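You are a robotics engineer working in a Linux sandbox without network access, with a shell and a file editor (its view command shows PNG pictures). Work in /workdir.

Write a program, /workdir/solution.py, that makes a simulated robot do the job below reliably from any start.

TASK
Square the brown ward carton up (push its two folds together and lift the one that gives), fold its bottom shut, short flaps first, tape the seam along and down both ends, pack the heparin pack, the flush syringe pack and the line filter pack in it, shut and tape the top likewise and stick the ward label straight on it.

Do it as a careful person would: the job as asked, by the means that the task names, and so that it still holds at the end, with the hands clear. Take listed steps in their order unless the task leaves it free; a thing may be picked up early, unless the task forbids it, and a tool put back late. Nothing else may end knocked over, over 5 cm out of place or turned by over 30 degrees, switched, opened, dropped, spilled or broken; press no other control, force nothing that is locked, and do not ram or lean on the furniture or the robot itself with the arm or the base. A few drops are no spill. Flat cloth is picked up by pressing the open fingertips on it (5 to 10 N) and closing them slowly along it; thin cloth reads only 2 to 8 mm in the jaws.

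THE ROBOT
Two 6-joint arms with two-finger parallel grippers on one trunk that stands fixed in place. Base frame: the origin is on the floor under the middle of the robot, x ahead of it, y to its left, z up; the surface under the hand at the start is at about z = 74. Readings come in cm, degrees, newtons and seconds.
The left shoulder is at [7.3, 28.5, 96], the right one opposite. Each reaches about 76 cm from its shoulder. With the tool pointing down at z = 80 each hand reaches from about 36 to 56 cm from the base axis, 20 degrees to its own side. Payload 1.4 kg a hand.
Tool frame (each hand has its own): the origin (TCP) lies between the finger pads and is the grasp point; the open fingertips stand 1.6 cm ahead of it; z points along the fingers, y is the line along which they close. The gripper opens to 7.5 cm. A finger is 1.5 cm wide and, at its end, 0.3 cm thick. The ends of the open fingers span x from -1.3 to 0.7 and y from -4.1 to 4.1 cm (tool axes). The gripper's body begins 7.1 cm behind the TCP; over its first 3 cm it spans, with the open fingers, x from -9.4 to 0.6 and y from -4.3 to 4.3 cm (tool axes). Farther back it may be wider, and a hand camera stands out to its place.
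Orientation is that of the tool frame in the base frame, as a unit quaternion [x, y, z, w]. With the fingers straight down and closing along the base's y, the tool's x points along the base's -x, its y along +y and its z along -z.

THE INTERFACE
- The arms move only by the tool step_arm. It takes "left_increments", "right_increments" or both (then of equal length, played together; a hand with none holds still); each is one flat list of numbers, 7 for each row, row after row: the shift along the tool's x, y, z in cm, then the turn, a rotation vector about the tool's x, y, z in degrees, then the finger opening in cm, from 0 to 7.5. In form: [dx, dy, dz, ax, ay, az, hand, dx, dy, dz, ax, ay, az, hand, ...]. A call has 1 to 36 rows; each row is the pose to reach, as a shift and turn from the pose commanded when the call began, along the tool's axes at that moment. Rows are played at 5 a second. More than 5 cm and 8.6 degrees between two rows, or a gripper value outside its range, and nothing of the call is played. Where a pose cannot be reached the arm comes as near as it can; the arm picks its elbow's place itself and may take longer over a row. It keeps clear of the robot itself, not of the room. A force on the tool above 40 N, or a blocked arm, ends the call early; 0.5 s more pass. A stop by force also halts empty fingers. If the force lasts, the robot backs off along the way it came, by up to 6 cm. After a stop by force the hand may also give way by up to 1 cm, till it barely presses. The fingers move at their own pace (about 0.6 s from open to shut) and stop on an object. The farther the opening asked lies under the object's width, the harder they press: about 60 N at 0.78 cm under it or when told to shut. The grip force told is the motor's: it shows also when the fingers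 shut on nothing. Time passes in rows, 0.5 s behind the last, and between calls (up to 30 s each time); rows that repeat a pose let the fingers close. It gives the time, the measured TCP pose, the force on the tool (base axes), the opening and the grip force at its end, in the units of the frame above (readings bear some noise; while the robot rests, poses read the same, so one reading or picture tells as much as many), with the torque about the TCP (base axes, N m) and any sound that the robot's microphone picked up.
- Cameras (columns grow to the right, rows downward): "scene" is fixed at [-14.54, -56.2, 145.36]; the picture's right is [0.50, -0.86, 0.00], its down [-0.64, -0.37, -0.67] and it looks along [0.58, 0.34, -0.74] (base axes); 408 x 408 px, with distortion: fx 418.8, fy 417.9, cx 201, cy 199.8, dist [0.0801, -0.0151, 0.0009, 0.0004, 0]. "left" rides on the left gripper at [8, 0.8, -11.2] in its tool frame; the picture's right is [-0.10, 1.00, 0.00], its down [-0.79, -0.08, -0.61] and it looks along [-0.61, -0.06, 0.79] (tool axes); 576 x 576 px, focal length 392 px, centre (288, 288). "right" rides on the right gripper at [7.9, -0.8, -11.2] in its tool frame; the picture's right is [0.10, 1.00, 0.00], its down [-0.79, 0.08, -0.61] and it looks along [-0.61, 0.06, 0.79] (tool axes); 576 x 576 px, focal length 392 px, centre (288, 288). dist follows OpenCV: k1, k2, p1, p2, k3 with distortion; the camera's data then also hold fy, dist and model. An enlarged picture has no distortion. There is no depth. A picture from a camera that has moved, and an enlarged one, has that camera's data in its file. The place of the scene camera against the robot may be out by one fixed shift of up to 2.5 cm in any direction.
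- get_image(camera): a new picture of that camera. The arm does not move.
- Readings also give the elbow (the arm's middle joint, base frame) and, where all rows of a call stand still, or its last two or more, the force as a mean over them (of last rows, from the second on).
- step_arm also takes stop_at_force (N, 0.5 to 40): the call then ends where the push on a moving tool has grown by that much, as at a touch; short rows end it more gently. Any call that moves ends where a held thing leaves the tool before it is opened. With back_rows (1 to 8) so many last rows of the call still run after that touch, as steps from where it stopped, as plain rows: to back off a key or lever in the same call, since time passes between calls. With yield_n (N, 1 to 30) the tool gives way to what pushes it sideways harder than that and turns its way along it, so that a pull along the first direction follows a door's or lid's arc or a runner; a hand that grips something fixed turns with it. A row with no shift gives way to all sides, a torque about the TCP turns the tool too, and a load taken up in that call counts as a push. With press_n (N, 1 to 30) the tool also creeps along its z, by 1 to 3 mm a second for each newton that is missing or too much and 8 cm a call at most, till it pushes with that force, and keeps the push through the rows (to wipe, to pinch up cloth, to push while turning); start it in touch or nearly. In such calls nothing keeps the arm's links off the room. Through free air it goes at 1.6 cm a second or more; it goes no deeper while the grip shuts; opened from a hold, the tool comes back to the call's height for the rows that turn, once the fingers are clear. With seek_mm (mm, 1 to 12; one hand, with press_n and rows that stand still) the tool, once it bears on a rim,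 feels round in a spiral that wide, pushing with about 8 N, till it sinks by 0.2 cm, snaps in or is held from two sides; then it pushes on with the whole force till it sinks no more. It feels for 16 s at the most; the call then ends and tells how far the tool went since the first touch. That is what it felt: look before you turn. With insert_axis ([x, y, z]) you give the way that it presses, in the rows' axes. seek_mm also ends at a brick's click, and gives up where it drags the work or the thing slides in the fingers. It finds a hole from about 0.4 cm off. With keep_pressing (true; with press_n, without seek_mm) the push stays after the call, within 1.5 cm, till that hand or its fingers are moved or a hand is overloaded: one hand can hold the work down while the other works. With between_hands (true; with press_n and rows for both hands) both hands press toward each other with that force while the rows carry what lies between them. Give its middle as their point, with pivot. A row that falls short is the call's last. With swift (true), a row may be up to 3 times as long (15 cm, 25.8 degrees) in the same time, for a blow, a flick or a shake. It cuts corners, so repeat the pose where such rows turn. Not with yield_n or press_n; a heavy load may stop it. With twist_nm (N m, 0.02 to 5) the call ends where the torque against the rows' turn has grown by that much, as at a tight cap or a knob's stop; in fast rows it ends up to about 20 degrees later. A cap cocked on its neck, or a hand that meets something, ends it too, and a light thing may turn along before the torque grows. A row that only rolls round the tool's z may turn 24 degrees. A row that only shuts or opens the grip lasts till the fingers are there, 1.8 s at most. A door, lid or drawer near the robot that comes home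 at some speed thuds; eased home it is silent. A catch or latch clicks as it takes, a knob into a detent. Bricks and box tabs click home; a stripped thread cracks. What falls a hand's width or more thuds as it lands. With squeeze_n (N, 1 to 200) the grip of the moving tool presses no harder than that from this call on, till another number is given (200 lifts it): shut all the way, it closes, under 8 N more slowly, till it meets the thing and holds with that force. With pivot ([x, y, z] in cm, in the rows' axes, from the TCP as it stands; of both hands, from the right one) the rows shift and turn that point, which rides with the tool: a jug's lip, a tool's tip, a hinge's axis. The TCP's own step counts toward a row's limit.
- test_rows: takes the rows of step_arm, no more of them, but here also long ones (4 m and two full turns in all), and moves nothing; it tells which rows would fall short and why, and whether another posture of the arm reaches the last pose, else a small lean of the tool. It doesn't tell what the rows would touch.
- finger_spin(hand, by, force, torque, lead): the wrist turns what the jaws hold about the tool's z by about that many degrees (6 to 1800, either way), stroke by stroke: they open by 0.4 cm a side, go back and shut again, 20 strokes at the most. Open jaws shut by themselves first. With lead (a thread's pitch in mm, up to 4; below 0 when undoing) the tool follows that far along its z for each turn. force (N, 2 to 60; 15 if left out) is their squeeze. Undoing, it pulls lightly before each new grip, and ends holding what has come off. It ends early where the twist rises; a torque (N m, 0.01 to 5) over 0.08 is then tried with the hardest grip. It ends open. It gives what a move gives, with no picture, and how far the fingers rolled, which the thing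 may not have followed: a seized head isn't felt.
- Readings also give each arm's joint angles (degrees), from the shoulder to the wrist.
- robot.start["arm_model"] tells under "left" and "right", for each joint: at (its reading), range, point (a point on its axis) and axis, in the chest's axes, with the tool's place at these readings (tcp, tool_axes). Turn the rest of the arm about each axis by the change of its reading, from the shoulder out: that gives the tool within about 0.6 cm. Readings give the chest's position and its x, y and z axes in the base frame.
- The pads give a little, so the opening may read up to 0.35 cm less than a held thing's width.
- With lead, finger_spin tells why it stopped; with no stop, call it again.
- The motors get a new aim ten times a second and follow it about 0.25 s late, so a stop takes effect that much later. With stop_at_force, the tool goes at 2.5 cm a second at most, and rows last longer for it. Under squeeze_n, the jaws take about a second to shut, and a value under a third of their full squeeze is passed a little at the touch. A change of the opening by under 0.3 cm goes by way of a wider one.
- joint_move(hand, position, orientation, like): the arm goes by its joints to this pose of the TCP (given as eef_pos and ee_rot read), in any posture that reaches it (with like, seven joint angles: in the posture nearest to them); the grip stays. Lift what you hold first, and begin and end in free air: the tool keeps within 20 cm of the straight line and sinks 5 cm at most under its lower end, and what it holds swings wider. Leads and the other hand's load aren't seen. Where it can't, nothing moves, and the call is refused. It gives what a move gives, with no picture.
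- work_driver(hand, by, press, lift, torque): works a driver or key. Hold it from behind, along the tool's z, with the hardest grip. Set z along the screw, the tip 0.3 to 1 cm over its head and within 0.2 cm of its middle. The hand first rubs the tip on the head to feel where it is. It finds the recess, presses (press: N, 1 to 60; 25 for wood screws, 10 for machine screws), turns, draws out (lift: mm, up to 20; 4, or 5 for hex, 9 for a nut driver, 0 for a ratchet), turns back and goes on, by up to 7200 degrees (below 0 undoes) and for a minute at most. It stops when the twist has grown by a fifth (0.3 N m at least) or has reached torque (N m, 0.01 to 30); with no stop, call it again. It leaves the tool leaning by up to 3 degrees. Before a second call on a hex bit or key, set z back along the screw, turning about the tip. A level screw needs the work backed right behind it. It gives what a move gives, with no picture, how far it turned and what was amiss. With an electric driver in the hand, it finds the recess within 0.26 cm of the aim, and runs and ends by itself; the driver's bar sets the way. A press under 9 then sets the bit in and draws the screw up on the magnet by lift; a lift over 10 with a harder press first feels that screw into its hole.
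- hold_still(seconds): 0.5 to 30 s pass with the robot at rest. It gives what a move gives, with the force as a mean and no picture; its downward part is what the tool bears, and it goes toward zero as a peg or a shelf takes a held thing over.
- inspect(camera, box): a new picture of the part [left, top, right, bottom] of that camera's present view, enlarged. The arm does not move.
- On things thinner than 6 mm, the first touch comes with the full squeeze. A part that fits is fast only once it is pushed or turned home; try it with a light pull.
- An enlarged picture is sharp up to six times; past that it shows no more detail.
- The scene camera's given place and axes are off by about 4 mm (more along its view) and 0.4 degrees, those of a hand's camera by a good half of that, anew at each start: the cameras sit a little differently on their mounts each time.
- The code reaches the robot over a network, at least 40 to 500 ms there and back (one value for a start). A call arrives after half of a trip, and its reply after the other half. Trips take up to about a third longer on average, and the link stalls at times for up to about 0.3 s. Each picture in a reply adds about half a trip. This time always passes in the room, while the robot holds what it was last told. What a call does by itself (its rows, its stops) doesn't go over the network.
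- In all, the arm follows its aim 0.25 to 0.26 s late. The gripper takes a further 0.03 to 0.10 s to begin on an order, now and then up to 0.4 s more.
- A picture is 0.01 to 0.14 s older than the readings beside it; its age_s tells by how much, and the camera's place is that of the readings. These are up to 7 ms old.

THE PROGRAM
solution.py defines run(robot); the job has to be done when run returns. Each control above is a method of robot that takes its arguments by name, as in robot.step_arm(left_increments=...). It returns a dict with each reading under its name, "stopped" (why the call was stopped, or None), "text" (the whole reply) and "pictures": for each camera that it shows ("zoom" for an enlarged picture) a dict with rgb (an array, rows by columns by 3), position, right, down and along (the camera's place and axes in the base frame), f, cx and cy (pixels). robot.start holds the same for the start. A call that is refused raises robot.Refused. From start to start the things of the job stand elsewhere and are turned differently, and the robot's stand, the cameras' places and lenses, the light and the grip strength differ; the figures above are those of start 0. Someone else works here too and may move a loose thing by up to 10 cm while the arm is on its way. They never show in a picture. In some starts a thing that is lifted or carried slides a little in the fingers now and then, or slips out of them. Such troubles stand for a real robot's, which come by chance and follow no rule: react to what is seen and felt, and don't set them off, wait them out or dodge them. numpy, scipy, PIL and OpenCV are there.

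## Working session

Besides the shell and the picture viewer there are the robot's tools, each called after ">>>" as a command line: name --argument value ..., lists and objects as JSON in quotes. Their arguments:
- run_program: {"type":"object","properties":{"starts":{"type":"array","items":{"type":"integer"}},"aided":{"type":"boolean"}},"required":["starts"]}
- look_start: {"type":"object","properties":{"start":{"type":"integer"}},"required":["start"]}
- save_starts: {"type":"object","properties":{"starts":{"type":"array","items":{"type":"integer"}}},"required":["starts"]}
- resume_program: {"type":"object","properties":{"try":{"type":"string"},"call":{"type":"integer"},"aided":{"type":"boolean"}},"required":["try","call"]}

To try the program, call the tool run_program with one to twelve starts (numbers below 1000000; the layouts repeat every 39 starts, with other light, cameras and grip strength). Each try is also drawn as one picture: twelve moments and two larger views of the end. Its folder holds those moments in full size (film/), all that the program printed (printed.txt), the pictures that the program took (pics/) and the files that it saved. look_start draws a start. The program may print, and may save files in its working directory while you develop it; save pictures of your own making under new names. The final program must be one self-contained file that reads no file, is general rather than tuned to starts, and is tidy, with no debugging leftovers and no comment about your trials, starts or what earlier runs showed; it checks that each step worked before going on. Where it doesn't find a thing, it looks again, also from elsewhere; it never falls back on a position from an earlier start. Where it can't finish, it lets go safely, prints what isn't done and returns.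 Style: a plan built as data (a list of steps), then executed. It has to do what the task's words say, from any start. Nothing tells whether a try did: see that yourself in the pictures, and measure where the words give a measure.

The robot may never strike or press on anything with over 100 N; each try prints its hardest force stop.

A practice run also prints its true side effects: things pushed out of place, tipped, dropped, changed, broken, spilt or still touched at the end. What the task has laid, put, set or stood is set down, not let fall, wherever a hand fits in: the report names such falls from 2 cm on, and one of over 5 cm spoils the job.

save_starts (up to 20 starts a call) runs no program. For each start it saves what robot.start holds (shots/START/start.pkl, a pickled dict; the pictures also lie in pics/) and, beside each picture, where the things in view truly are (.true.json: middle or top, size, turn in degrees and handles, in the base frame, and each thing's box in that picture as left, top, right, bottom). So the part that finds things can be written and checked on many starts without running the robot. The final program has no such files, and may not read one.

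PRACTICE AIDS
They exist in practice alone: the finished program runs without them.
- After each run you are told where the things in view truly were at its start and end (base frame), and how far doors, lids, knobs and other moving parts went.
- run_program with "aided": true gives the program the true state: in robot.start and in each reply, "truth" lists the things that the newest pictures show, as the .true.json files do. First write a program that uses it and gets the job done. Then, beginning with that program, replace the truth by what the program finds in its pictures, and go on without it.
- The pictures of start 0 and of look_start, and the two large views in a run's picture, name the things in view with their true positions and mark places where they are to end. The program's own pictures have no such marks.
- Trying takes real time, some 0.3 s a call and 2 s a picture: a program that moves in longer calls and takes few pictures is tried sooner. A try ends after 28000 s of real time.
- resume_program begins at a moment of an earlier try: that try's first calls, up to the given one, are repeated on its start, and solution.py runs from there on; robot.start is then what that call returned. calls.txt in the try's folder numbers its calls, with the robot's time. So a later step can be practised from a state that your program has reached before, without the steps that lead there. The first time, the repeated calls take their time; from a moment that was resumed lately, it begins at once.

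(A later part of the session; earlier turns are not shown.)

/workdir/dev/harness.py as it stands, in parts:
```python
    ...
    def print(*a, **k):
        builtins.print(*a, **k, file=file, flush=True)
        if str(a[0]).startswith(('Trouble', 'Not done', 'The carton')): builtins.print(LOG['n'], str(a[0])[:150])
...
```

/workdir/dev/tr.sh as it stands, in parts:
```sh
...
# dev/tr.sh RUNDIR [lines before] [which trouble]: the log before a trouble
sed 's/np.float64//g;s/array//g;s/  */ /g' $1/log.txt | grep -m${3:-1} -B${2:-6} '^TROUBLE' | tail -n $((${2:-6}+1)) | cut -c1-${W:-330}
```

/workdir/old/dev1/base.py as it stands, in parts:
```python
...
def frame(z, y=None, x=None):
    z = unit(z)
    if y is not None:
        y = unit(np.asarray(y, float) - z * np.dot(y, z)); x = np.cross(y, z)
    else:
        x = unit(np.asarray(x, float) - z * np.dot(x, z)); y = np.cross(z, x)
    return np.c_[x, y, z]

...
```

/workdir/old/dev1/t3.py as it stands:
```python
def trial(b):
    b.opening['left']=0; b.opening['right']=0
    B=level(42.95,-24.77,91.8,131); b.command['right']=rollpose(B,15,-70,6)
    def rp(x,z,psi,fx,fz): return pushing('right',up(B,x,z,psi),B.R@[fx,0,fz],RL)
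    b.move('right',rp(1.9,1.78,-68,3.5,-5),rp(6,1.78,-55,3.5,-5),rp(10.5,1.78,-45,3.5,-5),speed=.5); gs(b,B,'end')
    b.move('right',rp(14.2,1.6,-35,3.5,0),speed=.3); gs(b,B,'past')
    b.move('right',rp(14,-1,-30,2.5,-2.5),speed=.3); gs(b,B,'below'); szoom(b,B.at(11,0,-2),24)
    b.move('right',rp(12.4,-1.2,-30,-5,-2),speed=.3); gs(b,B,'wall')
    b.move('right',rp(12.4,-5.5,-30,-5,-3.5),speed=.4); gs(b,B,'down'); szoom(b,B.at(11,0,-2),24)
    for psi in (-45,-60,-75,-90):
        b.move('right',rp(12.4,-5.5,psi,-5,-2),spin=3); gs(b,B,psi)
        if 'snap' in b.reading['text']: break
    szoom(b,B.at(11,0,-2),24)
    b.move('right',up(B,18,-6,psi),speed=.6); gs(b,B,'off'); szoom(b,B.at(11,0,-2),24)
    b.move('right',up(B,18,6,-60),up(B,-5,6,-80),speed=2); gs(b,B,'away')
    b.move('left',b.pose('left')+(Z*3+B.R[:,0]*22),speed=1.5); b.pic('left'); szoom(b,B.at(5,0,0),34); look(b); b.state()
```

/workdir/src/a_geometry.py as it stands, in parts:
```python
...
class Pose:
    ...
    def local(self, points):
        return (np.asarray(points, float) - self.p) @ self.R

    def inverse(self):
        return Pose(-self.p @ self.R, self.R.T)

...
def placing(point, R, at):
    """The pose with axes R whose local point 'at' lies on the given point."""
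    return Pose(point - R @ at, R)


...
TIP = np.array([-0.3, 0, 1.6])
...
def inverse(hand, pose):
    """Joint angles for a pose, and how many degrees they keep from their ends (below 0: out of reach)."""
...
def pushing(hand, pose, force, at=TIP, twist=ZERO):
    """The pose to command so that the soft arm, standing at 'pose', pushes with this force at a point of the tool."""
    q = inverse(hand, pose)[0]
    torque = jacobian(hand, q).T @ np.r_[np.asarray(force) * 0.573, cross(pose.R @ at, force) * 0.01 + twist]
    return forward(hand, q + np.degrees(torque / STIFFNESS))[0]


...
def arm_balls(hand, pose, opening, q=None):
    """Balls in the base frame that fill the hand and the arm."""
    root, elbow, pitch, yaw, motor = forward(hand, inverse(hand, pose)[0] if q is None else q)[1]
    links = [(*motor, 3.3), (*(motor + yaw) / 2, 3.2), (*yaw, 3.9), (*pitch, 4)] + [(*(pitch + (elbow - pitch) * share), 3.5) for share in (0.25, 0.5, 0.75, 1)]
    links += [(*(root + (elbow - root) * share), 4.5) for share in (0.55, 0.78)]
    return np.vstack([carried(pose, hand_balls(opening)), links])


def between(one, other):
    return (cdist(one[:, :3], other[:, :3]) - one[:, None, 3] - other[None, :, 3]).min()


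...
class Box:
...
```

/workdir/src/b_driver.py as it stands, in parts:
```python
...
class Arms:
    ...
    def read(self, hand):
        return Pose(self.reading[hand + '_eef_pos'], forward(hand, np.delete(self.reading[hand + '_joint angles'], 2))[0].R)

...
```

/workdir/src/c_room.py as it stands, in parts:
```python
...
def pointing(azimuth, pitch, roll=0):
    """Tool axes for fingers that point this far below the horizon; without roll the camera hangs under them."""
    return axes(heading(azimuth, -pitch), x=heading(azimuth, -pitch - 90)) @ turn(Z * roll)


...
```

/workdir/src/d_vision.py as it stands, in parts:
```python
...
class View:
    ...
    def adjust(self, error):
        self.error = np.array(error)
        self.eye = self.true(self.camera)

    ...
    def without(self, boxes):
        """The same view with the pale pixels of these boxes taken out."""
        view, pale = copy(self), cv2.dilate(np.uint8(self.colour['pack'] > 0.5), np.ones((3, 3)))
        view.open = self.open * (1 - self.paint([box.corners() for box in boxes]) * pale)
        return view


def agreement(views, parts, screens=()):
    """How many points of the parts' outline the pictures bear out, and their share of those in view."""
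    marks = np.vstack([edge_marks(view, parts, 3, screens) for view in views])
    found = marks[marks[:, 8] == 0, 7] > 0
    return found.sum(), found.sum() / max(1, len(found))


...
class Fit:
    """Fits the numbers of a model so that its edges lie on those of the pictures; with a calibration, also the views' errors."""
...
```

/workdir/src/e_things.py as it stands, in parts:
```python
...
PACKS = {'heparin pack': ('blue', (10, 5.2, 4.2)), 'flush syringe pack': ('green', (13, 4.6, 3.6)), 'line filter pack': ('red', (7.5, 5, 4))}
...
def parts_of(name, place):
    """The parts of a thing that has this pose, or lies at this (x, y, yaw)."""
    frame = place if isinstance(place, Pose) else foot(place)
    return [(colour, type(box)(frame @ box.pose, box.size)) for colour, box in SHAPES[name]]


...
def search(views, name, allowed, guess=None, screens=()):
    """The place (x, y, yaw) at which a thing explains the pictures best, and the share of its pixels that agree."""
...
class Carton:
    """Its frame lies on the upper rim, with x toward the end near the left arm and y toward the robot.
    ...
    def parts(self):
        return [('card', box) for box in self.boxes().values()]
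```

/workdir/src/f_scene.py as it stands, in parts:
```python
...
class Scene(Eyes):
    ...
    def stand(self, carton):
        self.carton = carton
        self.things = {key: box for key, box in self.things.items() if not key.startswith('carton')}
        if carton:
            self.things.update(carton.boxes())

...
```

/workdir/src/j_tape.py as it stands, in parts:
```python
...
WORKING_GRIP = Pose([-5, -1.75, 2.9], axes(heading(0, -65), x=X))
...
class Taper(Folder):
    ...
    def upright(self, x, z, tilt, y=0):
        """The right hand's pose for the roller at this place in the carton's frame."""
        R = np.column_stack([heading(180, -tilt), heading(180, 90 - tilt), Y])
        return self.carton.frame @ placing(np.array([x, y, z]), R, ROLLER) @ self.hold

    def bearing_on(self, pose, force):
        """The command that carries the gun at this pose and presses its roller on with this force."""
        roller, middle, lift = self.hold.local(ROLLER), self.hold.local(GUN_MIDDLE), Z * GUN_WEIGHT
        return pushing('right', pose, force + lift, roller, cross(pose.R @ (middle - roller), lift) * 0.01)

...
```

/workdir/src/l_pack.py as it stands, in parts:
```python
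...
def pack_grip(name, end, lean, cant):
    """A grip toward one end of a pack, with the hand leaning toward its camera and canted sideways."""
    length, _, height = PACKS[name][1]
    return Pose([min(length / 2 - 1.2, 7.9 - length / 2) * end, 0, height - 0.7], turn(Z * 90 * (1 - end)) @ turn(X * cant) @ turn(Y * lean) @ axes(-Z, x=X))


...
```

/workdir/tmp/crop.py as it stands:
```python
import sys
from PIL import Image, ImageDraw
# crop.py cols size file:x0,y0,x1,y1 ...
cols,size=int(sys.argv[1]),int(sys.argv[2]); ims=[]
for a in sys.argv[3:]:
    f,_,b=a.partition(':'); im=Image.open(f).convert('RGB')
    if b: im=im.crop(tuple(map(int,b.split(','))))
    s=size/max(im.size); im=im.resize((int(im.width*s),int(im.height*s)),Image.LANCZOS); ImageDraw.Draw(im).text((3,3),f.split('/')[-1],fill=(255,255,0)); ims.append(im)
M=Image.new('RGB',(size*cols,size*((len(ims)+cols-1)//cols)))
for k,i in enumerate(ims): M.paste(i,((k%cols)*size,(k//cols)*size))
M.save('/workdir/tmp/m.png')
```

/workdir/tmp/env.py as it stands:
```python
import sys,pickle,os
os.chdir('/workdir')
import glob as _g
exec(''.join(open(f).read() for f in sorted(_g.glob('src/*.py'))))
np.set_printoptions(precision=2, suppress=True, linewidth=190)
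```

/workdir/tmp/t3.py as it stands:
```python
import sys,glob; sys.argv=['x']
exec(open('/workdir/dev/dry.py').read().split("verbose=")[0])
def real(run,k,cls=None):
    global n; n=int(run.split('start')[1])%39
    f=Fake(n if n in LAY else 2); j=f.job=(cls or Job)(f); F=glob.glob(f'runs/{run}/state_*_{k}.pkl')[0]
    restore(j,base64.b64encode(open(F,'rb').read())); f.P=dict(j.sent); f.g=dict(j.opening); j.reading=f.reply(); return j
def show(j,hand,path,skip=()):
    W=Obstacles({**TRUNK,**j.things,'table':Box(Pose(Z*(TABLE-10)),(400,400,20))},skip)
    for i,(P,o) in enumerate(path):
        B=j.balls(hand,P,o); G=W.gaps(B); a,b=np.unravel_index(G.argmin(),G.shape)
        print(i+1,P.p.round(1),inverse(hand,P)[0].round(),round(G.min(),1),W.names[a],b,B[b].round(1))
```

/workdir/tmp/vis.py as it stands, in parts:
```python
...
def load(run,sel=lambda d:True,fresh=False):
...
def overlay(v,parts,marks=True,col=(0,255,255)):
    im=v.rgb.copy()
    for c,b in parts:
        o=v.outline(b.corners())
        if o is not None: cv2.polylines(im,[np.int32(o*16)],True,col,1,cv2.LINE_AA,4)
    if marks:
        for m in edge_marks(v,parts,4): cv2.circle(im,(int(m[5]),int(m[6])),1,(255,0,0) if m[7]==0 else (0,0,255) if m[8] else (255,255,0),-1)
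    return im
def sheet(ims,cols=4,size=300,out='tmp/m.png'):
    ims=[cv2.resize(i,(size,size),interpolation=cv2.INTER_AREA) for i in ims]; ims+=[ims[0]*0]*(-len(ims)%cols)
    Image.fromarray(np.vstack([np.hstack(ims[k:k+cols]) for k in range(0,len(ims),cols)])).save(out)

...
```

```bash
cd /workdir; ls runs/092_start6/film; sed -n '484,505p' runs/092_start6/calls.txt | cut -c1-40 | tr '\n' ';'; ls runs/092_start6/pics | grep -v json | tail -12; python3 - <<'E'
import pickle,glob
s,T=pickle.load(open(glob.glob('/workdir/runs/092_start6/state_*_10.pkl')[0],'rb'))
for k,t in T.items():
    if 'centre' in t and t.get('size'): print(k,t['centre'],t.get('yaw'),t.get('size'))
print(s['things']['leaflet'])
E
```

```text
00_0s.png
01_67s.png
02_110s.png
03_188s.png
04_266s.png
05_351s.png
06_418s.png
07_505s.png
08_588s.png
09_746s.png
10_865s.png
11_1065s.png
484 982.7 s step_arm;485 983.7 s step_arm;486 985.1 s step_arm;487 988.0 s step_arm;488 989.9 s step_arm;489 991.4 s step_arm;490 992.3 s step_arm;491 994.0 s step_arm;492 995.5 s step_arm;493 997.1 s step_arm;494 998.2 s step_arm;495 1000.3 s step_arm;496 1002.7 s step_arm;497 1002.9 s get_image;498 1006.7 s step_arm;499 1006.8 s get_image;500 1009.8 s step_arm;501 1013.3 s step_arm;502 1015.4 s step_arm;503 1016.9 s step_arm;504 1018.5 s step_arm;505 1019.4 s step_arm;478_left.png
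480_right.png
484_right.png
493_right.png
497_left.png
517_right.png
522_right.png
536_left.png
538_right.png
552_left.png
554_right.png
559_right.png
brown ward carton [44.6, -27.1, 79.5] -79.0 [22.0, 10.6, 0.4]
heparin pack [39.9, -22.1, 76.8] -79.0 [10.0, 5.2, 4.2]
flush syringe pack [35.5, -32.2, 76.5] -79.0 [13.0, 4.6, 3.6]
line filter pack [66.0, -26.0, 76.0] 177.0 [7.5, 5.0, 4.0]
ward label [73.7, -14.3, 81.5] -135.0 [7.6, 11.4, 0.0]
red tape gun [14.3, -55.7, 76.9] -24.0 [30.7, 12.5, 5.8]
yellow band vial [-1.8, -66.1, 77.5] -105.0 [4.2, 4.2, 6.9]
red band vial [-7.3, -60.6, 77.5] -145.0 [4.2, 4.2, 6.9]
blue band vial [3.7, -71.6, 77.5] -165.0 [4.2, 4.2, 6.9]
green band vial [9.2, -77.1, 77.5] -125.0 [4.2, 4.2, 6.9]
carton leaflet [62.6, -57.7, 87.3] -135.0 [42.0, 19.3, 26.5]
label feeder [75.5, -16.1, 77.7] -135.0 [12.0, 11.8, 7.5]
neck plate [-5.2, -92.4, 74.6] -134.0 [28.2, 5.1, 1.3]
('@', 'Box', {'pose': ('@', 'Pose', {'p': array([ 62.98706996, -59.97358089,  80.66076506]), 'R': array([[ 0.64323552,  0.72899695,  0.23411858],
       [-0.68503306,  0.68451694, -0.24933164],
       [-0.34202014,  0.        ,  0.93969262]])}), 'size': array([16., 43., 37.])})
```

```bash
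cd /workdir; P=runs/092_start6; python3 tmp/crop.py 2 520 $P/film/11_1065s.png $P/pics/517_right.png $P/pics/522_right.png $P/pics/536_left.png
```

```text
(no output)
```

View /workdir/tmp/m.png

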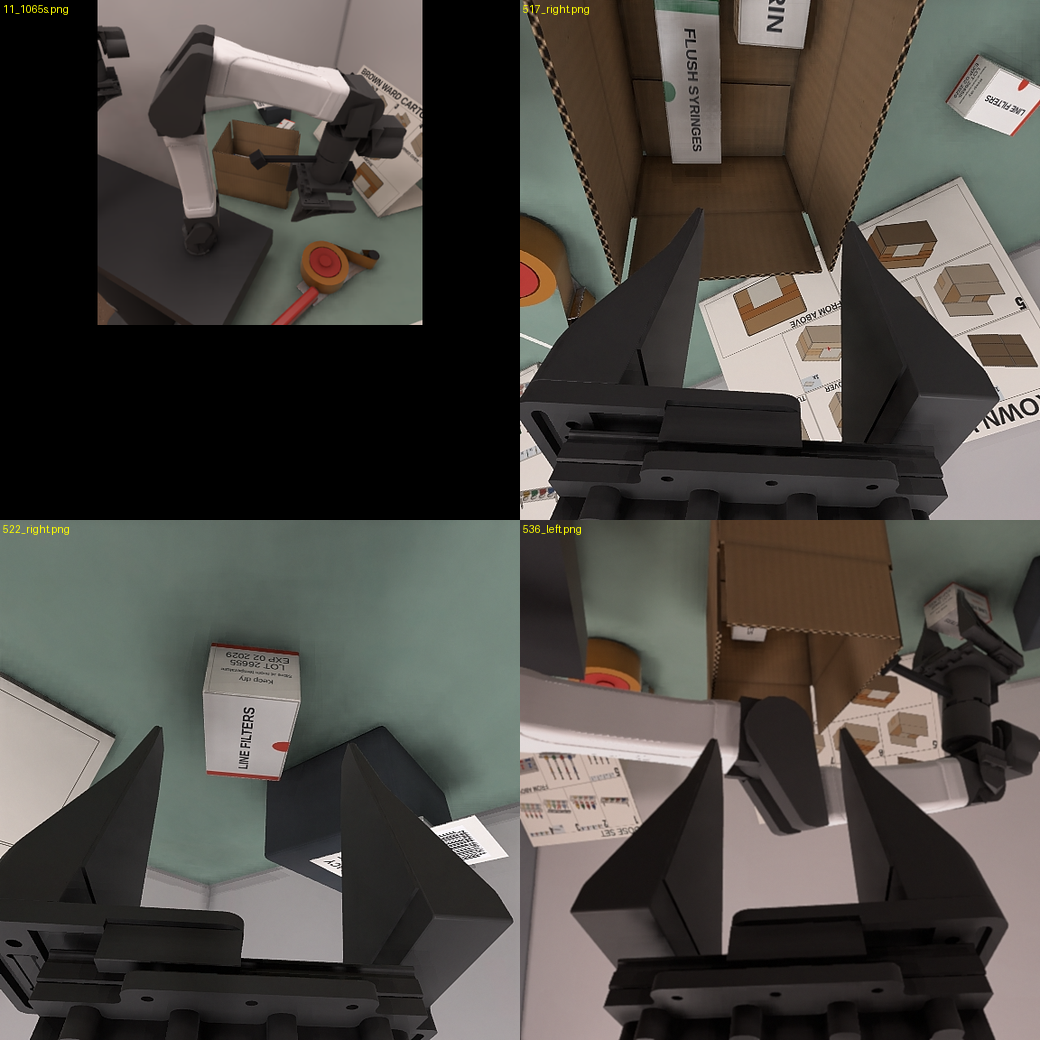

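```bash
cd /workdir; sed 's/np.float64//g;s/array//g;s/  */ /g' runs/092_start3/log.txt | awk '/== 7 /{f=1} f' | cut -c1-300 | head -32; ls runs/092_start3/pics | grep -v json | tail -12 | tr '\n' ' '; echo; sed 's/np.float64//g;s/array//g;s/  */ /g' runs/092_start5/log.txt | tail -22 | cut -c1-420
```

```text
== 7 choose_pack_site #334 0s cpu 47 
#339 carried l[34.1, -13.4, 79.5] r[38.5, -35.4, 79.5] b[28.8, -26.2, 79.5] [43.8, -22.6, 79.5] -79.0 90 bbf=90 btf=1 fbf=90 lbf=90 lw=87 rbf=90 rtf=1 rw=87
 carton [ 35.5 -24.6 100.6 2.5 0.5 -0.2 1.5 -0. ] 231 0.98 ('miss', ([-0.8, -0.2, -0.7]), 'bbf=90 fbf=90 lbf=90 lw=87 rbf=90 rw=87')
 grip heparin pack [51.23 4.84 34.24] -1 20 0 2.4
 take heparin pack -0.05
 carton [ 35.7 -24.6 101.1 3.2 -0.8 5.7 1.5 -1. ] 151 0.77 ('miss', ([-0.6, -0.2, -0.2]), 'bbf=90 fbf=90 lbf=90 lw=87 rw=87')
 [-0.17 0.15 0.13] [-0.18 0.1 0.14] [-0.3 0.08 0.09] packed 40 {'heparin pack': (([ 4.9, -5.1, -8. ]), -4, 0)}
== 8 pack #373 147s cpu 50 
 grip flush syringe pack [ 58.68 -12.16 -7.96] -1 12 -10 1.2
 take flush syringe pack 0.17
 carton [ 36.8 -25.7 100.4 3.5 -0.8 5.3 1.5 -1.8] 116 0.7 ('miss', ([-0.1, -1.8, -0.7]), 'bbf=90 fbf=90 lw=87 rbf=90 rw=87')
 [ 0.12 -0.09 0.31] [ 0.3 -0.18 0.37] [ 0.24 -0.16 0.32] packed 56 {'flush syringe pack': (([-3.3, 2.6, -8.3]), 4, 0)}
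== 9 pack #406 88s cpu 51 
 grip line filter pack [ 58.38 -24.31 -36.91] -1 12 0 1.7
 take line filter pack -0.05
 carton [ 36.5 -28.5 102.1 3.4 -1.2 2.1 1.6 -0.9] 123 0.52 ('miss', ([ 0.4, -3.6, -0. ]), 'bbf=90 fbf=90 lw=87 rbf=90 rw=87')
 carton [ 35.3 -25. 101.8 1.7 0.5 -0.4 0.2 -0.8] 199 0.89 ('miss', ([-0.7, -0.1, -0.4]), 'bbf=90 fbf=90 lbf=90 lw=87 rbf=90 rw=87')
 [0.04 0.14 0.11] [0. 0.13 0.06]Trouble while trying to pack the line filter pack: stopped in row 3 (right hand): the force on the tool passed its limit at 40 N (the readings are from after the stop); the commanded pose is now the measured one
TROUBLE 448 Trouble ['pack:2169', 'lower:2133', 'move:411', 'play:376']
 carton [ 35.3 -24.9 101.6 1.8 0.1 -1.5 -0. -0.5] 210 0.9 ('miss', ([-0.7, -0.1, -0.5]), 'bbf=90 fbf=90 lbf=90 lw=87 rbf=90 rw=87')
Trouble while trying to pack the line filter pack: 'line filter pack'
TROUBLE 456 KeyError ['pack:2162', 'fetch_pack:2097', 'shift_until:1303']
 carton [ 35.3 -24.9 101.7 2.1 0.7 -1.6 -0.5 -0. ] 230 0.9 ('miss', ([-0.7, -0.1, -0.4]), 'bbf=90 fbf=90 lbf=90 lw=87 rbf=90 rw=87')
Trouble while trying to pack the line filter pack: 'line filter pack'
TROUBLE 461 KeyError ['pack:2162', 'fetch_pack:2097', 'shift_until:1303']
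Not done: pack the line filter pack; set the carton out for folding; fold the top's short flaps; fold the top's long flaps; tape the top; stick the label on; put the tape gun back; clear the hands
421_right.png 426_left.png 444_right.png 448_right.png 457_right.png 461_left.png 463_left.png 469_right.png 493_left.png 496_right.png 499_left.png 501_right.png 
 -12.05,1.2: -3.4 0.0 -0.1 rip; -11.2,1.6: -3.7 -0.3 0.3; -8,1.6: -0.4 0.7 0.4; ! 236 ['heard: rip']
 -4,1.6: 1.5 0.1 0.3 rip; ! 237 ['heard: rip, rip']
 0.5,1.6: 0.7 -0.0 0.3 rip rip;#238 half l[34.5, -14.3, 86.9] r[47.3, -32.6, 86.9] b[47.3, -19.3, 86.9] bbf=90 btf=2 fbf=90 lbf=90 lw=87 rbf=90 rw=87
 hold [ 3. -5.7 0.6] [-0.71 0.3 -0.64] ((1.7599013576469376), 'arm')
 ! 245 ['heard: rip']
 3.5,1.6: 0.2 0.0 0.2 rip; ! 246 ['heard: rip, rip']
 7,1.6: -0.1 0.2 0.2 rip rip; ! 247 ['heard: rip, rip']
 10.5,1.6: 0.3 -0.0 0.3 rip rip; 13.4,1: -0.5 -0.1 0.9; 13,-1: 0.2 -0.2 0.4; ! 250 ['heard: rip']
 12.3,-1.3: 0.4 -0.2 -0.2 rip; ! 251 ['heard: rip']
 12.3,-3: 0.5 0.1 -0.3 rip; ! 252 ['heard: rip']
 12.3,-4.6: 0.4 0.0 -0.2 rip; 12.3,-4.7: 0.5 0.0 -0.0;#254 down l[34.5, -14.3, 86.9] r[47.3, -32.7, 86.9] b[47.3, -19.4, 86.9] [34.4, -27.7, 86.9] -55.0 90 bbf=90 btf=1 fbf=90 lbf=90 lw=87 rbf=90 rw=87
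 13.2,-4.8: 1.0 -0.3 -0.2; 13.5,-4.8: 0.8 0.3 -0.3; 15.3,-4.8: 1.0 0.0 -0.3; 18,-5.5: 1.1 -0.1 -0.3; 20.5,-6: 1.1 -0.2 -0.2; ! 260 ['heard: snap']
 23,-6.5: 1.0 -0.3 -0.1 snap; ! 265 ['heard: thud']
Trouble while trying to tape the bottom: stopped in row 29 (right hand): the held thing left the tool; the commanded pose is now the measured one
TROUBLE 265 Slip ['tape:1972', 'run_gun:1945', 'lay:1771', 'travel:589', 'play:376']
 carton [ 41.3 -23.4 125.5 -3.2 85. 84.2 90. 86.9] 255 0.93 ('miss', ([0.4, 0.1, 0.3]), 'bbf=90 fbf=90 lbf=90 lw=87 rbf=90 rw=87')
Trouble while trying to tape the bottom: no room for the right hand (reach)
TROUBLE 279 Trouble ['tape:1971', 'fetch_gun:1885', 'locate:1168', 'watch:842', 'choose:536']
 carton [ 41.4 -23.4 125.6 -3.3 83.2 76. 90. 86.8] 252 0.91 ('miss', ([0.5, 0.1, 0.4]), 'bbf=90 fbf=90 lbf=90 lw=87 rbf=90 rw=87')
Trouble while trying to tape the bottom: no room for the right hand (reach)
TROUBLE 293 Trouble ['tape:1971', 'fetch_gun:1885', 'locate:1168', 'watch:842', 'choose:536']
Not done: tape the bottom; turn the carton over; find a place for packing; pack the heparin pack; pack the flush syringe pack; pack the line filter pack; set the carton out for folding; fold the top's short flaps; fold the top's long flaps; tape the top; stick the label on; put the tape gun back; clear the hands
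```

```bash
cd /workdir; cat tmp/vis.py; sed -n '/^class View/,/^class Eyes/p' src/d_vision.py
```

```text
exec(open('/workdir/tmp/env.py').read())
import glob,json
from PIL import Image
def load(run,sel=lambda d:True,fresh=False):
    D=pickle.load(open(run+'/views.pkl','rb')); fs=[f for f in sorted(glob.glob(run+'/pics/*.png')) if '/000_' not in f and ('left' in f or 'right' in f)][-len(D):]
    for d,f in zip(D,fs): d['file']=f
    D=[d for d in D if sel(d)]; V=[]; tables={}; cal=Calibration()
    for d in D:
        h=d['hand']; fs=[d['file']]
        pic=dict(d['pic'],rgb=np.array(Image.open(fs[0]).convert('RGB')))
        if not fresh: cal=Calibration(); cal.offset,cal.doubt=d['cal']; tables=d['tables']
        v=View(pic,h,Pose(*d['read']),d['width'],d['other'],cal,tables); v.rec=d; v.T=d['T']; v.cal=cal; V.append(v)
    return V
COL=dict(table=(0,160,0),card=(200,140,60),white=(255,255,255),tape=(255,200,0),red=(255,0,0),green=(0,255,200),blue=(0,0,255))
def classes(v):
    im=np.zeros(v.rgb.shape)+90*(1-v.colour['dark'][...,None])
    for k,c in COL.items(): a=v.colour[k][...,None]; im=im*(1-a)+a*np.array(c)
    im[v.open<.5]=(120,0,120); return im.astype(np.uint8)
def overlay(v,parts,marks=True,col=(0,255,255)):
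    im=v.rgb.copy()
    for c,b in parts:
        o=v.outline(b.corners())
        if o is not None: cv2.polylines(im,[np.int32(o*16)],True,col,1,cv2.LINE_AA,4)
    if marks:
        for m in edge_marks(v,parts,4): cv2.circle(im,(int(m[5]),int(m[6])),1,(255,0,0) if m[7]==0 else (0,0,255) if m[8] else (255,255,0),-1)
    return im
def sheet(ims,cols=4,size=300,out='tmp/m.png'):
    ims=[cv2.resize(i,(size,size),interpolation=cv2.INTER_AREA) for i in ims]; ims+=[ims[0]*0]*(-len(ims)%cols)
    Image.fromarray(np.vstack([np.hstack(ims[k:k+cols]) for k in range(0,len(ims),cols)])).save(out)

def truthplace(T,name):
    if name=='flat carton':
        a=np.array(T['left wall']['centre']); k=np.array(T['back wall']['centre']); return np.array([*((a*15+k*22)/37)[:2],bearing(a-k)])
    t=T[{'tape gun':'red tape gun'}.get(name,name)]; return np.array([*t['centre'][:2],t['yaw']])
def miss(T,name,p):
    try: d=np.array(p)-truthplace(T,name)
    except KeyError: return None
    d[2]=wrap(d[2],360 if name in('tape gun','ward label') else 180); return d.round(1)
class View:
    """A hand camera's picture, split by colour. The hand truly stands a little off its reading: self.error tells how."""

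    def __init__(self, picture, hand, read, width, other_balls, calibration, tables):
        self.hand, self.tool, self.rgb = hand, calibration.true(hand, read), picture['rgb']
        given = Pose(picture['position'], np.column_stack([picture[k] for k in ('right', 'down', 'along')]))
        self.camera = self.tool @ calibration.mount(hand, read.inverse() @ given)
        self.focal, self.centre = picture['f'], np.array([picture['cx'], picture['cy']])
        self.eye, self.error, self.offset = self.camera, np.zeros(6), calibration.offset.copy()
        self.slopes = calibration.slopes(hand, self.tool, self.camera)
        red, green, blue = cv2.split(np.log(cv2.GaussianBlur(self.rgb.astype(np.float32), (0, 0), 0.8) + 1))
        warm, cool, light = red - green, blue - green, (red + green + blue) / 3
        greenish = (warm + cool < -0.12) & (warm < 0) & (cool > -0.3) & (light > 3.8)
        if greenish.sum() > 4000 or hand not in tables:
            tables.setdefault(hand, []).append([np.median(part[greenish]) if greenish.any() else usual
                                                for part, usual in ((warm, -0.12), (cool, -0.09), (light, 4.7))])
        table = np.median(tables[hand], axis=0).astype(np.float32)
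        warm, cool, self.light = warm - table[0], cool - table[1], light - table[2]
        self.orange, lit = warm - cool, ramp(self.light, -1.25, -0.95)
        self.colour = {
            'table': ramp(np.hypot(warm, cool), 0.13, 0.07) * lit,
            'card': ramp(warm, 0.17, 0.27) * ramp(cool + 0.1 * warm, -0.11, -0.19) * ramp(warm + cool, 0.45, 0.33) * lit,
            'tape': ramp(self.orange, 0.8, 0.95) * ramp(cool, -0.25, -0.35) * ramp(self.light, -2.3, -2),
            'red': ramp(warm + cool, 0.42, 0.6) * lit,
            'green': ramp(warm + cool, -0.2, -0.4) * ramp(cool, 0, -0.1) * lit,
            'blue': ramp(cool - warm, 0.25, 0.45) * ramp(cool, 0.15, 0.25) * lit,
            'white': ramp(np.hypot(warm - 0.17, cool - 0.05), 0.17, 0.11) * ramp(self.light, -0.3, -0.1),
            'pale': ramp(self.orange, 0.45, 0.3) * ramp(self.light, -1.0, -0.7),
            'dark': 1 - ramp(self.light, -0.85, -0.6)}
        self.colour['pack'] = (1 - self.colour['table']) * (1 - self.colour['card']) * ramp(self.light, -0.85, -0.6)
        plain = self.colour['table'] + self.colour['card'] + self.colour['tape'] + self.colour['red'] < 0.5
        robot = (self.paint([box.corners() for box in TRUNK.values()]) | self.blot(other_balls, 1.5)) & plain
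        fingers = self.blot(arm_balls(hand, self.tool, width)[:20], 1.3) & (self.light < -0.7)
        fingers[430:, 40:540] = 1
        robot = cv2.morphologyEx(robot | fingers, cv2.MORPH_OPEN, np.ones((3, 3)))
        self.open = 1 - cv2.dilate(robot, np.ones((5, 5))).astype(np.float32)

    def blot(self, balls, margin):
        canvas = np.zeros(self.light.shape, np.uint8)
        for ball, place in zip(balls, self.camera.local(balls[:, :3])):
            if place[2] > ball[3] + 1:
                middle = np.clip(self.centre + self.focal * place[:2] / place[2], -5000, 5000)
                radius = self.focal * (ball[3] + margin) * np.linalg.norm(place) / place[2] ** 2 + 8
                cv2.circle(canvas, tuple(int(k) for k in middle), int(min(radius, 3000)), 1, -1)
        return canvas

    def true(self, pose, error=None):
        """Where something that rides on the hand truly is."""
        error = self.error if error is None else error
        return pose.turned(error[:3], self.tool.p) + error[3:]

    def adjust(self, error):
        self.error = np.array(error)
        self.eye = self.true(self.camera)

    def project(self, points, error=None):
        local = (self.eye if error is None else self.true(self.camera, error)).local(points)
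        return self.centre + self.focal * local[..., :2] / np.maximum(local[..., 2:], 1)

    def ground(self, pixels, height):
        """Where the rays through these pixels meet a level plane."""
        rays = np.insert((np.asarray(pixels, float) - self.centre) / self.focal, 2, 1, axis=-1) @ self.eye.R.T
        return self.eye.p + rays * ((height - self.eye.p[2]) / np.minimum(rays[..., 2:], -0.05))

    def outline(self, corners):
        """The outline of a convex body in the picture, cut off in front of the lens."""
        local = self.eye.local(corners)
        front, behind = local[local[:, 2] > 2], local[local[:, 2] <= 2]
        if len(behind) and len(front):
            share = (front[:, None, 2:] - 2) / (front[:, None, 2:] - behind[None, :, 2:])
            front = np.vstack([front, (front[:, None] + (behind[None] - front[:, None]) * share).reshape(-1, 3)])
        return cv2.convexHull(np.float32(self.centre + self.focal * front[:, :2] / front[:, 2:]))[:, 0] if len(front) else None

    def paint(self, bodies, scale=1, inks=None):
        canvas = np.zeros((self.rgb.shape[0] // scale, self.rgb.shape[1] // scale), np.uint8)
        for k, outline in enumerate(map(self.outline, bodies)):
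            if outline is not None:
                cv2.fillConvexPoly(canvas, np.int32((outline + 0.5) * 16 / scale - 8), inks[k] if inks else 1, shift=4)
        return canvas

    def evidence(self, colour, scale, screens=()):
        """For each pixel of a smaller picture, how much it speaks for (+1) or against (-1) this colour."""
        size = self.rgb.shape[1] // scale, self.rgb.shape[0] // scale
        evidence = cv2.resize((2 * self.colour[colour] - 1) * self.open, size, interpolation=cv2.INTER_AREA)
        return np.where(self.paint([box.corners() for box in screens], scale), np.maximum(evidence, 0), evidence)

    def without(self, boxes):
        """The same view with the pale pixels of these boxes taken out."""
        view, pale = copy(self), cv2.dilate(np.uint8(self.colour['pack'] > 0.5), np.ones((3, 3)))
        view.open = self.open * (1 - self.paint([box.corners() for box in boxes]) * pale)
        return view


def agreement(views, parts, screens=()):
    """How many points of the parts' outline the pictures bear out, and their share of those in view."""
    marks = np.vstack([edge_marks(view, parts, 3, screens) for view in views])
    found = marks[marks[:, 8] == 0, 7] > 0
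    return found.sum(), found.sum() / max(1, len(found))


def edge_marks(view, parts, reach, screens=()):
    """Points on the visible edges of the (colour, box) parts, and where the picture has the edge, up to 'reach' pixels off.

    Gives rows of: two corner numbers, the share between them, the edge's normal, the place found and a weight."""
    eye, corners = view.eye, [box.corners() for _, box in parts]
    covered = {colour: view.paint([c for c, part in zip(corners, parts) if part[0] == colour]).astype(np.float32) for colour, _ in parts}
    steps, marks, first = np.arange(-reach - 3, reach + 4), [], 0
    for (colour, box), points in zip(parts, corners):
        first += len(points)
        depth, pixels = eye.local(points)[:, 2], view.project(points)
        if depth.min() < 1.5:
            continue
        hull = cv2.convexHull(np.float32(pixels), returnPoints=False)[:, 0]
        rows = [(i, j, (k + 0.5) / count) for i, j in zip(hull, np.roll(hull, -1))
                for count in [min(60, int(np.linalg.norm(pixels[i] - pixels[j]) / 7 + 0.4))] for k in range(count)]
        if not rows:
            continue
        rows = np.array(rows)
        i, j, share = rows[:, 0].astype(int), rows[:, 1].astype(int), rows[:, 2:]
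        spots = points[i] + (points[j] - points[i]) * share
        place, along = view.project(spots), pixels[j] - pixels[i]
        normal = along[:, ::-1] * [1, -1] / np.linalg.norm(along, axis=1)[:, None]
        normal *= np.sign(((place - pixels.mean(axis=0)) * normal).sum(axis=1))[:, None]
        line = place[:, None] + normal[:, None] * steps[None, :, None]
        clear = sample(view.open, line) > 0.9
        seen = clear[:, reach:reach + 7].all(axis=1)
        for other in [part[1] for part in parts if part[1] is not box and type(part[1]) is Box] + list(screens):
            seen &= ~other.hides(eye.p, spots)
        inner = sample(covered[colour], line[:, reach + 6:reach + 7])[:, 0] > 0.5
        profile = np.where(inner[:, None], sample(view.light, line) * 5, sample(view.colour[colour], line))
        fall = sum(profile[:, 3 - k:len(steps) - 3 - k] - profile[:, 3 + k:len(steps) - 3 + k] for k in (1, 2, 3)) / 3
        fall = np.where(inner[:, None], np.minimum(np.abs(fall), 0.5) + 0.05 * np.abs(fall), fall)
        fall *= clear[:, :-6] & clear[:, 6:]
        best = np.argmax(fall * (1 - 0.3 * (steps[3:-3] / reach) ** 2), axis=1)
        weight = (fall.max(axis=1) > 0.3) * np.where(inner, 0.4 * (reach < 9), 1)
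        found = place + normal * (best - reach)[:, None]
        marks.append(np.column_stack([i + first - len(points), j + first - len(points), share, normal, found, weight, inner])[seen])
    return np.vstack(marks) if marks else np.zeros((0, 9))


class Fit:
    """Fits the numbers of a model so that its edges lie on those of the pictures; with a calibration, also the views' errors."""

    def __init__(self, views, model, guess, spread, calibration=None, reaches=(14, 9, 6, 4, 3), screens=(), start=None):
        self.views, self.model, count = views, model, len(guess)
        state = np.concatenate([guess if start is None else start] + [view.error for view in views]).astype(float)
        prior, firmness = np.array(guess, float), np.diag(np.array(spread, float) ** -2)
        if calibration:
            links = np.vstack([view.slopes for view in views])
            doubt = calibration.doubt + np.diag(calibration.DRIFT ** 2)
            expected = np.concatenate([view.slopes @ (calibration.offset - view.offset) for view in views])
            scatter = links @ doubt @ links.T + np.diag(np.tile(calibration.EACH_VIEW, len(views)) ** 2)
            prior, firmness = np.r_[prior, expected], block_diag(firmness, np.linalg.inv(scatter))
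        free = len(prior)
        for reach in reaches:
            parts = model(state[:count])
            marks = [edge_marks(view, parts, reach, screens) for view in views]
            weight = np.vstack(marks)[:, 7]
            miss = self.misses(state, marks)
            slopes = np.column_stack([(self.misses(state + step, marks) - miss) / 0.01 for step in np.eye(len(state))[:free] * 0.01])
            for _ in range(4):
                trust = weight / (1 + (miss / (0.4 * reach)) ** 2) ** 1.5 / 16
                curvature = slopes.T * trust @ slopes + firmness
                state[:free] -= np.linalg.solve(curvature, slopes.T * trust @ miss + firmness @ (state[:free] - prior))
                miss = self.misses(state, marks)
            for view, error in zip(views, state[count:].reshape(-1, 6)):
                view.adjust(error)
        left = np.linalg.inv(curvature)
        self.values, self.doubt = state[:count], np.sqrt(np.diag(left))[:count]
        self.count, self.match = agreement(views, model(self.values), screens)
        if calibration:
            gain = doubt @ links.T @ np.linalg.inv(scatter)
            self.learned = calibration.offset + gain @ (state[count:] - expected), doubt - gain @ (scatter - left[count:, count:]) @ gain.T

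    def misses(self, state, marks):
        count = len(state) - 6 * len(self.views)
        corners, misses = np.vstack([box.corners() for _, box in self.model(state[:count])]), []
        for view, error, rows in zip(self.views, state[count:].reshape(-1, 6), marks):
            one, two = corners[rows[:, 0].astype(int)], corners[rows[:, 1].astype(int)]
            misses.append(((view.project(one + (two - one) * rows[:, 2:3], error) - rows[:, 5:7]) * rows[:, 3:5]).sum(axis=1))
        return np.concatenate(misses)


def climb(score, start, steps, rounds=5):
    """A pattern search for the highest score."""
    here, steps = np.array(start, float), np.array(steps, float)
    best = score(here)
    for _ in range(rounds):
        for _ in range(12):
            before = here
            for step in np.diag(steps)[steps > 0]:
                for trial in (here + step, here - step):
                    value = score(trial)
                    if value > best:
                        here, best = trial, value
                        break
            if here is before:
                break
            value = score(2 * here - before)
            if value > best:
                here, best = 2 * here - before, value
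        steps = steps / 2
    return best, here


LENS, SIGHT = np.array([8, 0, -11.2]), unit([-0.25, 0, 1])


class Eyes(Mover):
```

```bash
cd /workdir; cat tmp/env.py; cat > tmp/a.py <<'E'
exec(open('/workdir/tmp/vis.py').read())
ims=[]
for s in [1,2,3,4,6,9,10,22]:
    run=f'runs/092_start{s}'
    V=load(run,lambda d:d['step']=='pack')
    for a,b in zip(V,V[1:]):
        if a.hand=='right' and b.hand=='left' and 3<a.rec['width']<5.5 and b.rec['n']-a.rec['n']<4:
            vals,h=a.rec['job'][1]; C=Carton(vals,h)
            if np.linalg.norm(C.frame.local(a.tool.p)-[0,-1,15.5])>4: continue
            name=[k for k in PACKS if k not in a.rec['job'][0]][-1]
            held=parts_of(name,a.tool@pack_grip(name,1,12,0).inverse())[0][1]
            views=[v.without([Box(held.pose,held.size+4)]) for v in (a,b)]
            screens=[box for n_,p in a.rec['job'][0].items() for _,box in parts_of(n_,p) if type(box) is Box]
            out=[]
            for spread in ([.7,.7,2,1,1,1,1,1],):
                for v in views: v.adjust(np.zeros(6))
                f=Fit(views,lambda x:Carton(x,h).parts(),vals,spread,b.cal,screens=screens)
                out+=[(f.values-vals)[:3].round(1),f.count,round(f.match,2),[round(agreement([v],Carton(f.values,h).parts(),screens)[1],2) for v in views],C.frame.R.T@views[0].error[3:].round(1),views[0].error[:3].round(1)]
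            print(s,name[:4],*out)
            if len(ims)<12: ims+=[overlay(v,Carton(f.values,h).parts()) for v in views] if s in(3,4) else []
sheet(ims,4,330)
E
OMP_NUM_THREADS=1 python3 tmp/a.py | sed 's/np.float64//g;s/  */ /g'
```

```text
import sys,pickle,os
os.chdir('/workdir')
import glob as _g
exec(''.join(open(f).read() for f in sorted(_g.glob('src/*.py'))))
np.set_printoptions(precision=2, suppress=True, linewidth=190)
1 hepa [ 0.2 0.1 -0. ] 132 0.7 [(0.48), (0.99)] [-0.06 0.21 0. ] [-0.2 0.3 0.1]
2 hepa [0.1 0. 0.3] 110 0.58 [(0.31), (0.96)] [ 0. 0. -0.1] [ 0.2 -0.4 -0. ]
3 hepa [0.1 0. 0.2] 96 0.52 [(0.13), (0.99)] [ 0.1 -0.02 0. ] [ 0.1 -0.1 -0.1]
4 hepa [ 0.2 0. -0.6] 132 0.73 [(0.52), (1.0)] [-0.06 0.22 0.2 ] [-0.2 0.1 0.1]
4 line [-0.6 -0.1 -0.7] 151 0.69 [(0.46), (0.97)] [0.02 0.1 0. ] [0.1 0.3 0.2]
6 hepa [0. 0.1 0.4] 109 0.51 [(0.19), (0.95)] [ 0. 0. -0.1] [ 0.2 -0.5 -0.1]
9 hepa [ 0. 0. -0.2] 143 0.73 [(0.52), (1.0)] [0.02 0.1 0.1 ] [-0.1 0.1 0.1]
10 hepa [ 0.2 -0. 0.4] 118 0.58 [(0.34), (0.91)] [0.02 0.1 0.1 ] [ 0.1 -0.3 -0. ]
22 hepa [-0. -0.1 -0.5] 141 0.72 [(0.51), (0.96)] [ 0.1 -0.01 0.2 ] [-0. -0.1 0.1]
22 line [-0.5 -0.1 0.1] 126 0.55 [(0.29), (0.9)] [0. 0. 0.] [ 0.1 0.4 -0.2]
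```

View /workdir/tmp/m.png

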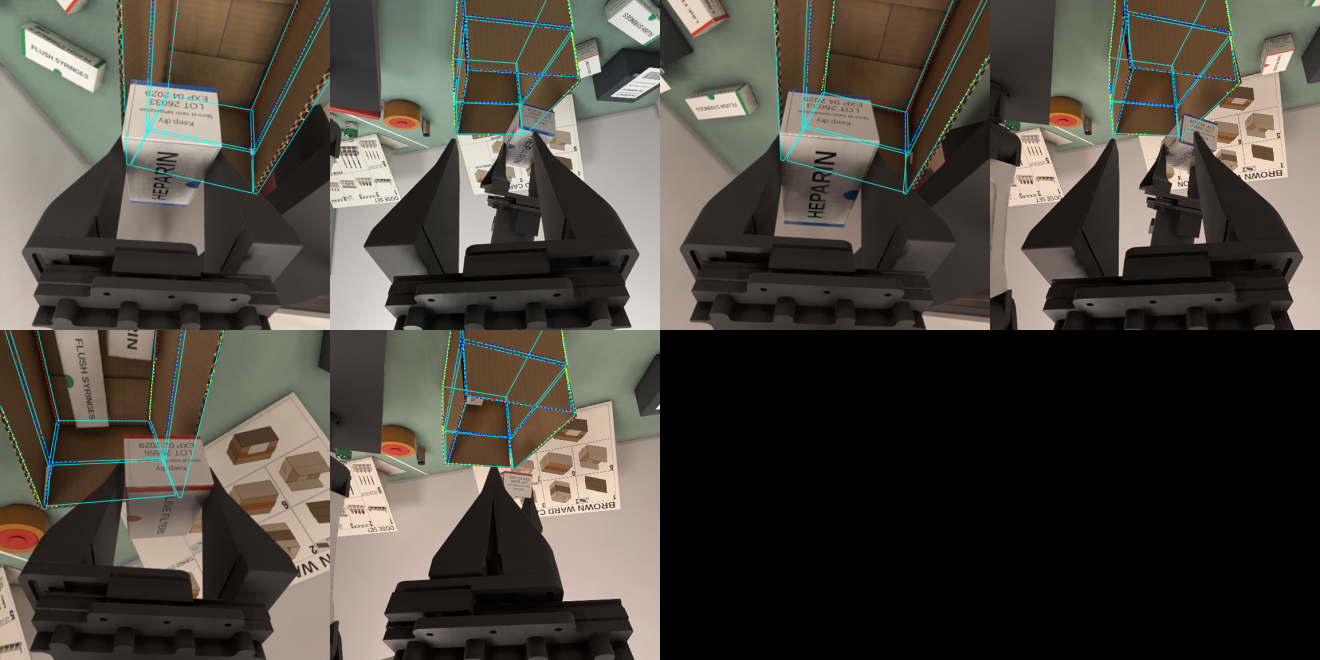

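```bash
cd /workdir; cat > dev/roll.py <<'E'
import re,sys
for f in sys.argv[1:]:
    t=open(f+'/log.txt').read()
    for part in t.split(' -14.2,-5.1:')[1:]:
        part=' -14.2,-5.1:'+part
        m=re.findall(r' (-?[\d.]+),(-?[\d.]+): (\S+) (\S+) (\S+?)((?: rip| snap)*);',part)
        tp=re.search(r'tape ([#.]+) ([#.]+)',part)
        print(f.split('start')[1],' '.join(f"{float(a):.1f}/{float(c):.1f}"+'*'*s.count('rip')+'S'*s.count('snap') for x,z,a,b,c,s in m if float(x)<-12.3 or 10<float(x)<14).replace('-0.0','0').replace('0.0','0').replace('0.','.'),'|',m[-1][0],m[-1][5],tp and tp.group(1).count('.'),tp and tp.group(2))
E
python3 dev/roll.py runs/092_start*
```

```text
0 0/-.1 .5/-.2 -.2/-.2* -.1/.3 .1/-.1* -.1/-.2* | 0.5  rip rip None None
0 -1.9/2.5 -.4/.9 -.8/.4 -.8/.3* -.8/-.1* -.7/0* -.2/-.3** .3/-.6 -.6/-1.1* .7/-1.5 3.1/-2.9 5.9/-3.7 4.4/3.2 1.2/3.2S | 13.2  snap 0 ##.................
1 -.1/0 .5/-.1 -.1/0* -.3/.1 -.1/0* 0/0* .1/-.1** -.3/.8 .2/.4 .2/-.1* .2/-.1 .2/0* .3/0 .9/-.7 .9/-.6 | 23  snap 0 ##########.........
1 -.1/0 .6/-.3* .2/.1 .1/.1* .3/0* -.4/-.4* .2/.2** -.3/1.0 0/.7 -.1/.2* -.1/-.2* -.1/-.1* .1/0 .7/-.8 .6/-.9 | 23  snap 0 ###############....
10 .1/0 .6/-.1 0/-.1* -.2/.2 0/-.1* -.5/-.6* .4/.2** -.5/1.2 .1/.5 .4/0* .3/-.2* .3/-.2* .4/-.1 1.1/-.5 1.0/-.6 | 23  snap 0 ##########.........
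10 0/0 1.1/-.3* .5/-.2 .4/.1* .6/.2 0/-.2** .3/.2** -.2/.9 .2/.3 .1/.1* .1/-.3* .1/-.1* .1/-.1 .8/-.6 .8/-.7 | 23  snap 0 ##############.....
2 -.2/0 1.0/-.1* .5/0 .5/.3* .5/-.1* 0/-.4* .2/.3** -.4/1.1 .3/.3 .3/-.1* .3/-.2* .3/-.1* .3/-.1 .9/-.5 .9/-.5 | 23  snap 0 ##########.........
2 -.1/.1 1.1/-.2* .7/-.2 .7/.2* .8/0 0/-.5** .2/.3** -.3/.8 .3/.4 .1/0* .1/-.1* .1/-.1* .1/-.1 .8/-.5 .8/-.6 | 23  snap 0 ##############.....
22 -.2/-.1 .2/-.1 -.3/-.1* -.4/.1 -.3/0* -.5/-.4* .3/.1** -.4/.8 .3/.3 .6/-.2* .7/-.3* .6/-.2* 1.0/-.1 1.1/-.4 1.0/-.3 | 23  snap 0 ###########........
22 0/-.2 .4/-.3 0/-.2* 0/.2* .1/.1 -.5/-.4* .3/.3** -.6/1.2 .1/.4 0/.1* 0/-.2* 0/-.1* .3/-.1 .9/-.7 .9/-.7 | 23  snap 0 ###############....
3 0/0 .8/-.3* .3/-.1 .3/.1* .4/-.1 0/-.3* .5/.3** -.7/1.2 .1/.6 .3/0* .4/-.3* .3/-.1* .3/-.2 1.0/-.4 .9/-.4 | 23  snap 0 ##########.........
4 .1/-.1 .7/-.3* .3/-.1 .3/.1* .4/.1 -.3/-.5* | 0.5  rip rip None None
4 .9/2.0 2.2/.7 1.4/.3* 1.4/.2 1.4/.1* 1.5/0* -2.9/2.1* 1.3/.4 1.0/.3 1.6/-.7 1.7/-.4* 1.6/-.1* 1.7/-.1 1.4/0 1.3/-.5 | 23  snap 0 ##########.........
5 0/0 .8/-.2 .2/0* .1/.1* .2/0 -.1/-.4* .3/.3** -.5/.9 .2/.4 .4/-.2* .5/-.3* .4/-.2* .5/0 1.0/-.2 .8/-.3 | 23  snap None None
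6 0/.1 .9/-.3* .5/0 .5/.1* .5/.1 .3/-.3* | 0.5  rip rip None None
6 .2/2.4 1.5/.8 .9/.5* .8/.3 1.0/.1* .9/-.2** -1.5/1.8* 1.3/-.3 .9/-.2 1.0/-.6* 1.1/-.1* 1.0/-.2* 1.2/-.1 1.1/-.4 1.0/-.3 | 23  snap 0 ##########.........
7 -.1/-.1 .8/-.3 .2/-.1* .2/.1* .4/.1 .1/-.3* .5/.2** -.9/1.2 .1/.3 .3/-.1* .3/-.2* .3/0* .4/0 .9/-.4 .8/-.6 | 23  snap 0 ##########.........
7 0/-.1 .8/-.2* .4/-.2 .4/.1* .5/.3 -.2/-.4* .2/.3** -.5/.8 0/-.2* -.3/-.6 .9/-1.9 2.7/-3.0 4.2/-2.6 4.0/-1.9 3.7/-2.6 | 15.3  snap 0 ###.....####.......
9 0/0 .4/-.2 -.1/0* -.1/.2* 0/-.1 -.6/-.5* .3/.4** -.3/1.0 .1/.6 0/.2* .1/-.3* 0/0* .5/0 1.2/-.8 1.2/-.8 | 23  snap 0 ##########.........
9 0/.1 .6/-.3* .2/0 .2/.1* .4/.1 -.3/-.4* .1/.4** -.2/1.0 .2/.5 0/.1* .1/-.2* 0/0* .1/-.1 .8/-.7 .7/-.7 | 23  snap 0 ###############....
```

```bash
cd /workdir; cat > tmp/a.py <<'E'
exec(open('/workdir/tmp/t3.py').read())
for s,k in [(0,5),(4,5),(6,5),(1,5),(1,14),(7,14),(22,14)]:
    j=real(f'092_start{s}',k); j.hold=WORKING_GRIP; c=Carton([*j.site,0,90,90,90,90],j.carton.height); j.stand(c); F=c.frame
    A=F@placing(np.array([6.5,0,0.7]),pointing(180,45),TIP)
    out=[]
    for step in [(0.5,1.6,70),(0,1.6,74)]:
        R=j.bearing_on(j.upright(*step),F.R@[2,0,-7]); B=arm_balls('right',R,2)
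        out.append([round(between(B,arm_balls('left',P,4.4)),1) for P in [pushing('left',A,-Z*20)]+[A+F.R@d for d in [(0,0,0),(0,0,1.5),(4,0,2),(1.5,0,.8),(5,0,1.2),(1.5,-1,.8),(4,-3,1.2),(3,-4,1.5)]]])
    print(s,j.site,*out)
E
OMP_NUM_THREADS=1 python3 tmp/a.py | sed 's/np.float64//g;s/[()]//g;s/  */ /g'
```

```text
0 [ 39.5 -24. 124. ] [2.1, 0.3, -0.1, 3.2, 1.3, 4.3, 1.9, 5.0, 4.7] [3.9, 2.2, 1.8, 5.4, 3.3, 6.5, 3.7, 6.9, 6.4]
4 [ 39.5 -18. 124. ] [2.3, 0.5, 0.2, 3.5, 1.5, 4.6, 2.0, 5.2, 5.0] [4.1, 2.4, 2.0, 5.6, 3.5, 6.7, 4.0, 7.1, 6.6]
6 [ 41. -24. 124.] [2.1, 0.3, -0.0, 3.3, 1.4, 4.4, 1.9, 5.0, 4.8] [3.9, 2.2, 1.8, 5.4, 3.3, 6.5, 3.8, 6.9, 6.4]
1 [ 41. -24. 124.] [2.1, 0.3, -0.0, 3.3, 1.4, 4.4, 1.9, 5.0, 4.8] [3.9, 2.2, 1.8, 5.4, 3.3, 6.5, 3.8, 6.9, 6.4]
1 [ 41. -24. 124.] [2.4, 0.3, 0.0, 3.3, 1.4, 4.4, 1.9, 5.0, 4.8] [4.2, 2.2, 1.8, 5.4, 3.3, 6.5, 3.8, 6.9, 6.3]
7 [ 41. -24. 124.] [2.4, 0.3, 0.0, 3.3, 1.4, 4.4, 1.9, 5.0, 4.8] [4.2, 2.2, 1.8, 5.4, 3.3, 6.5, 3.8, 6.9, 6.3]
22 [ 42.5 -25.5 124. ] [2.3, 0.2, 0.0, 3.3, 1.3, 4.4, 1.9, 5.0, 4.7] [4.1, 2.2, 1.8, 5.4, 3.3, 6.5, 3.7, 6.9, 6.3]
```

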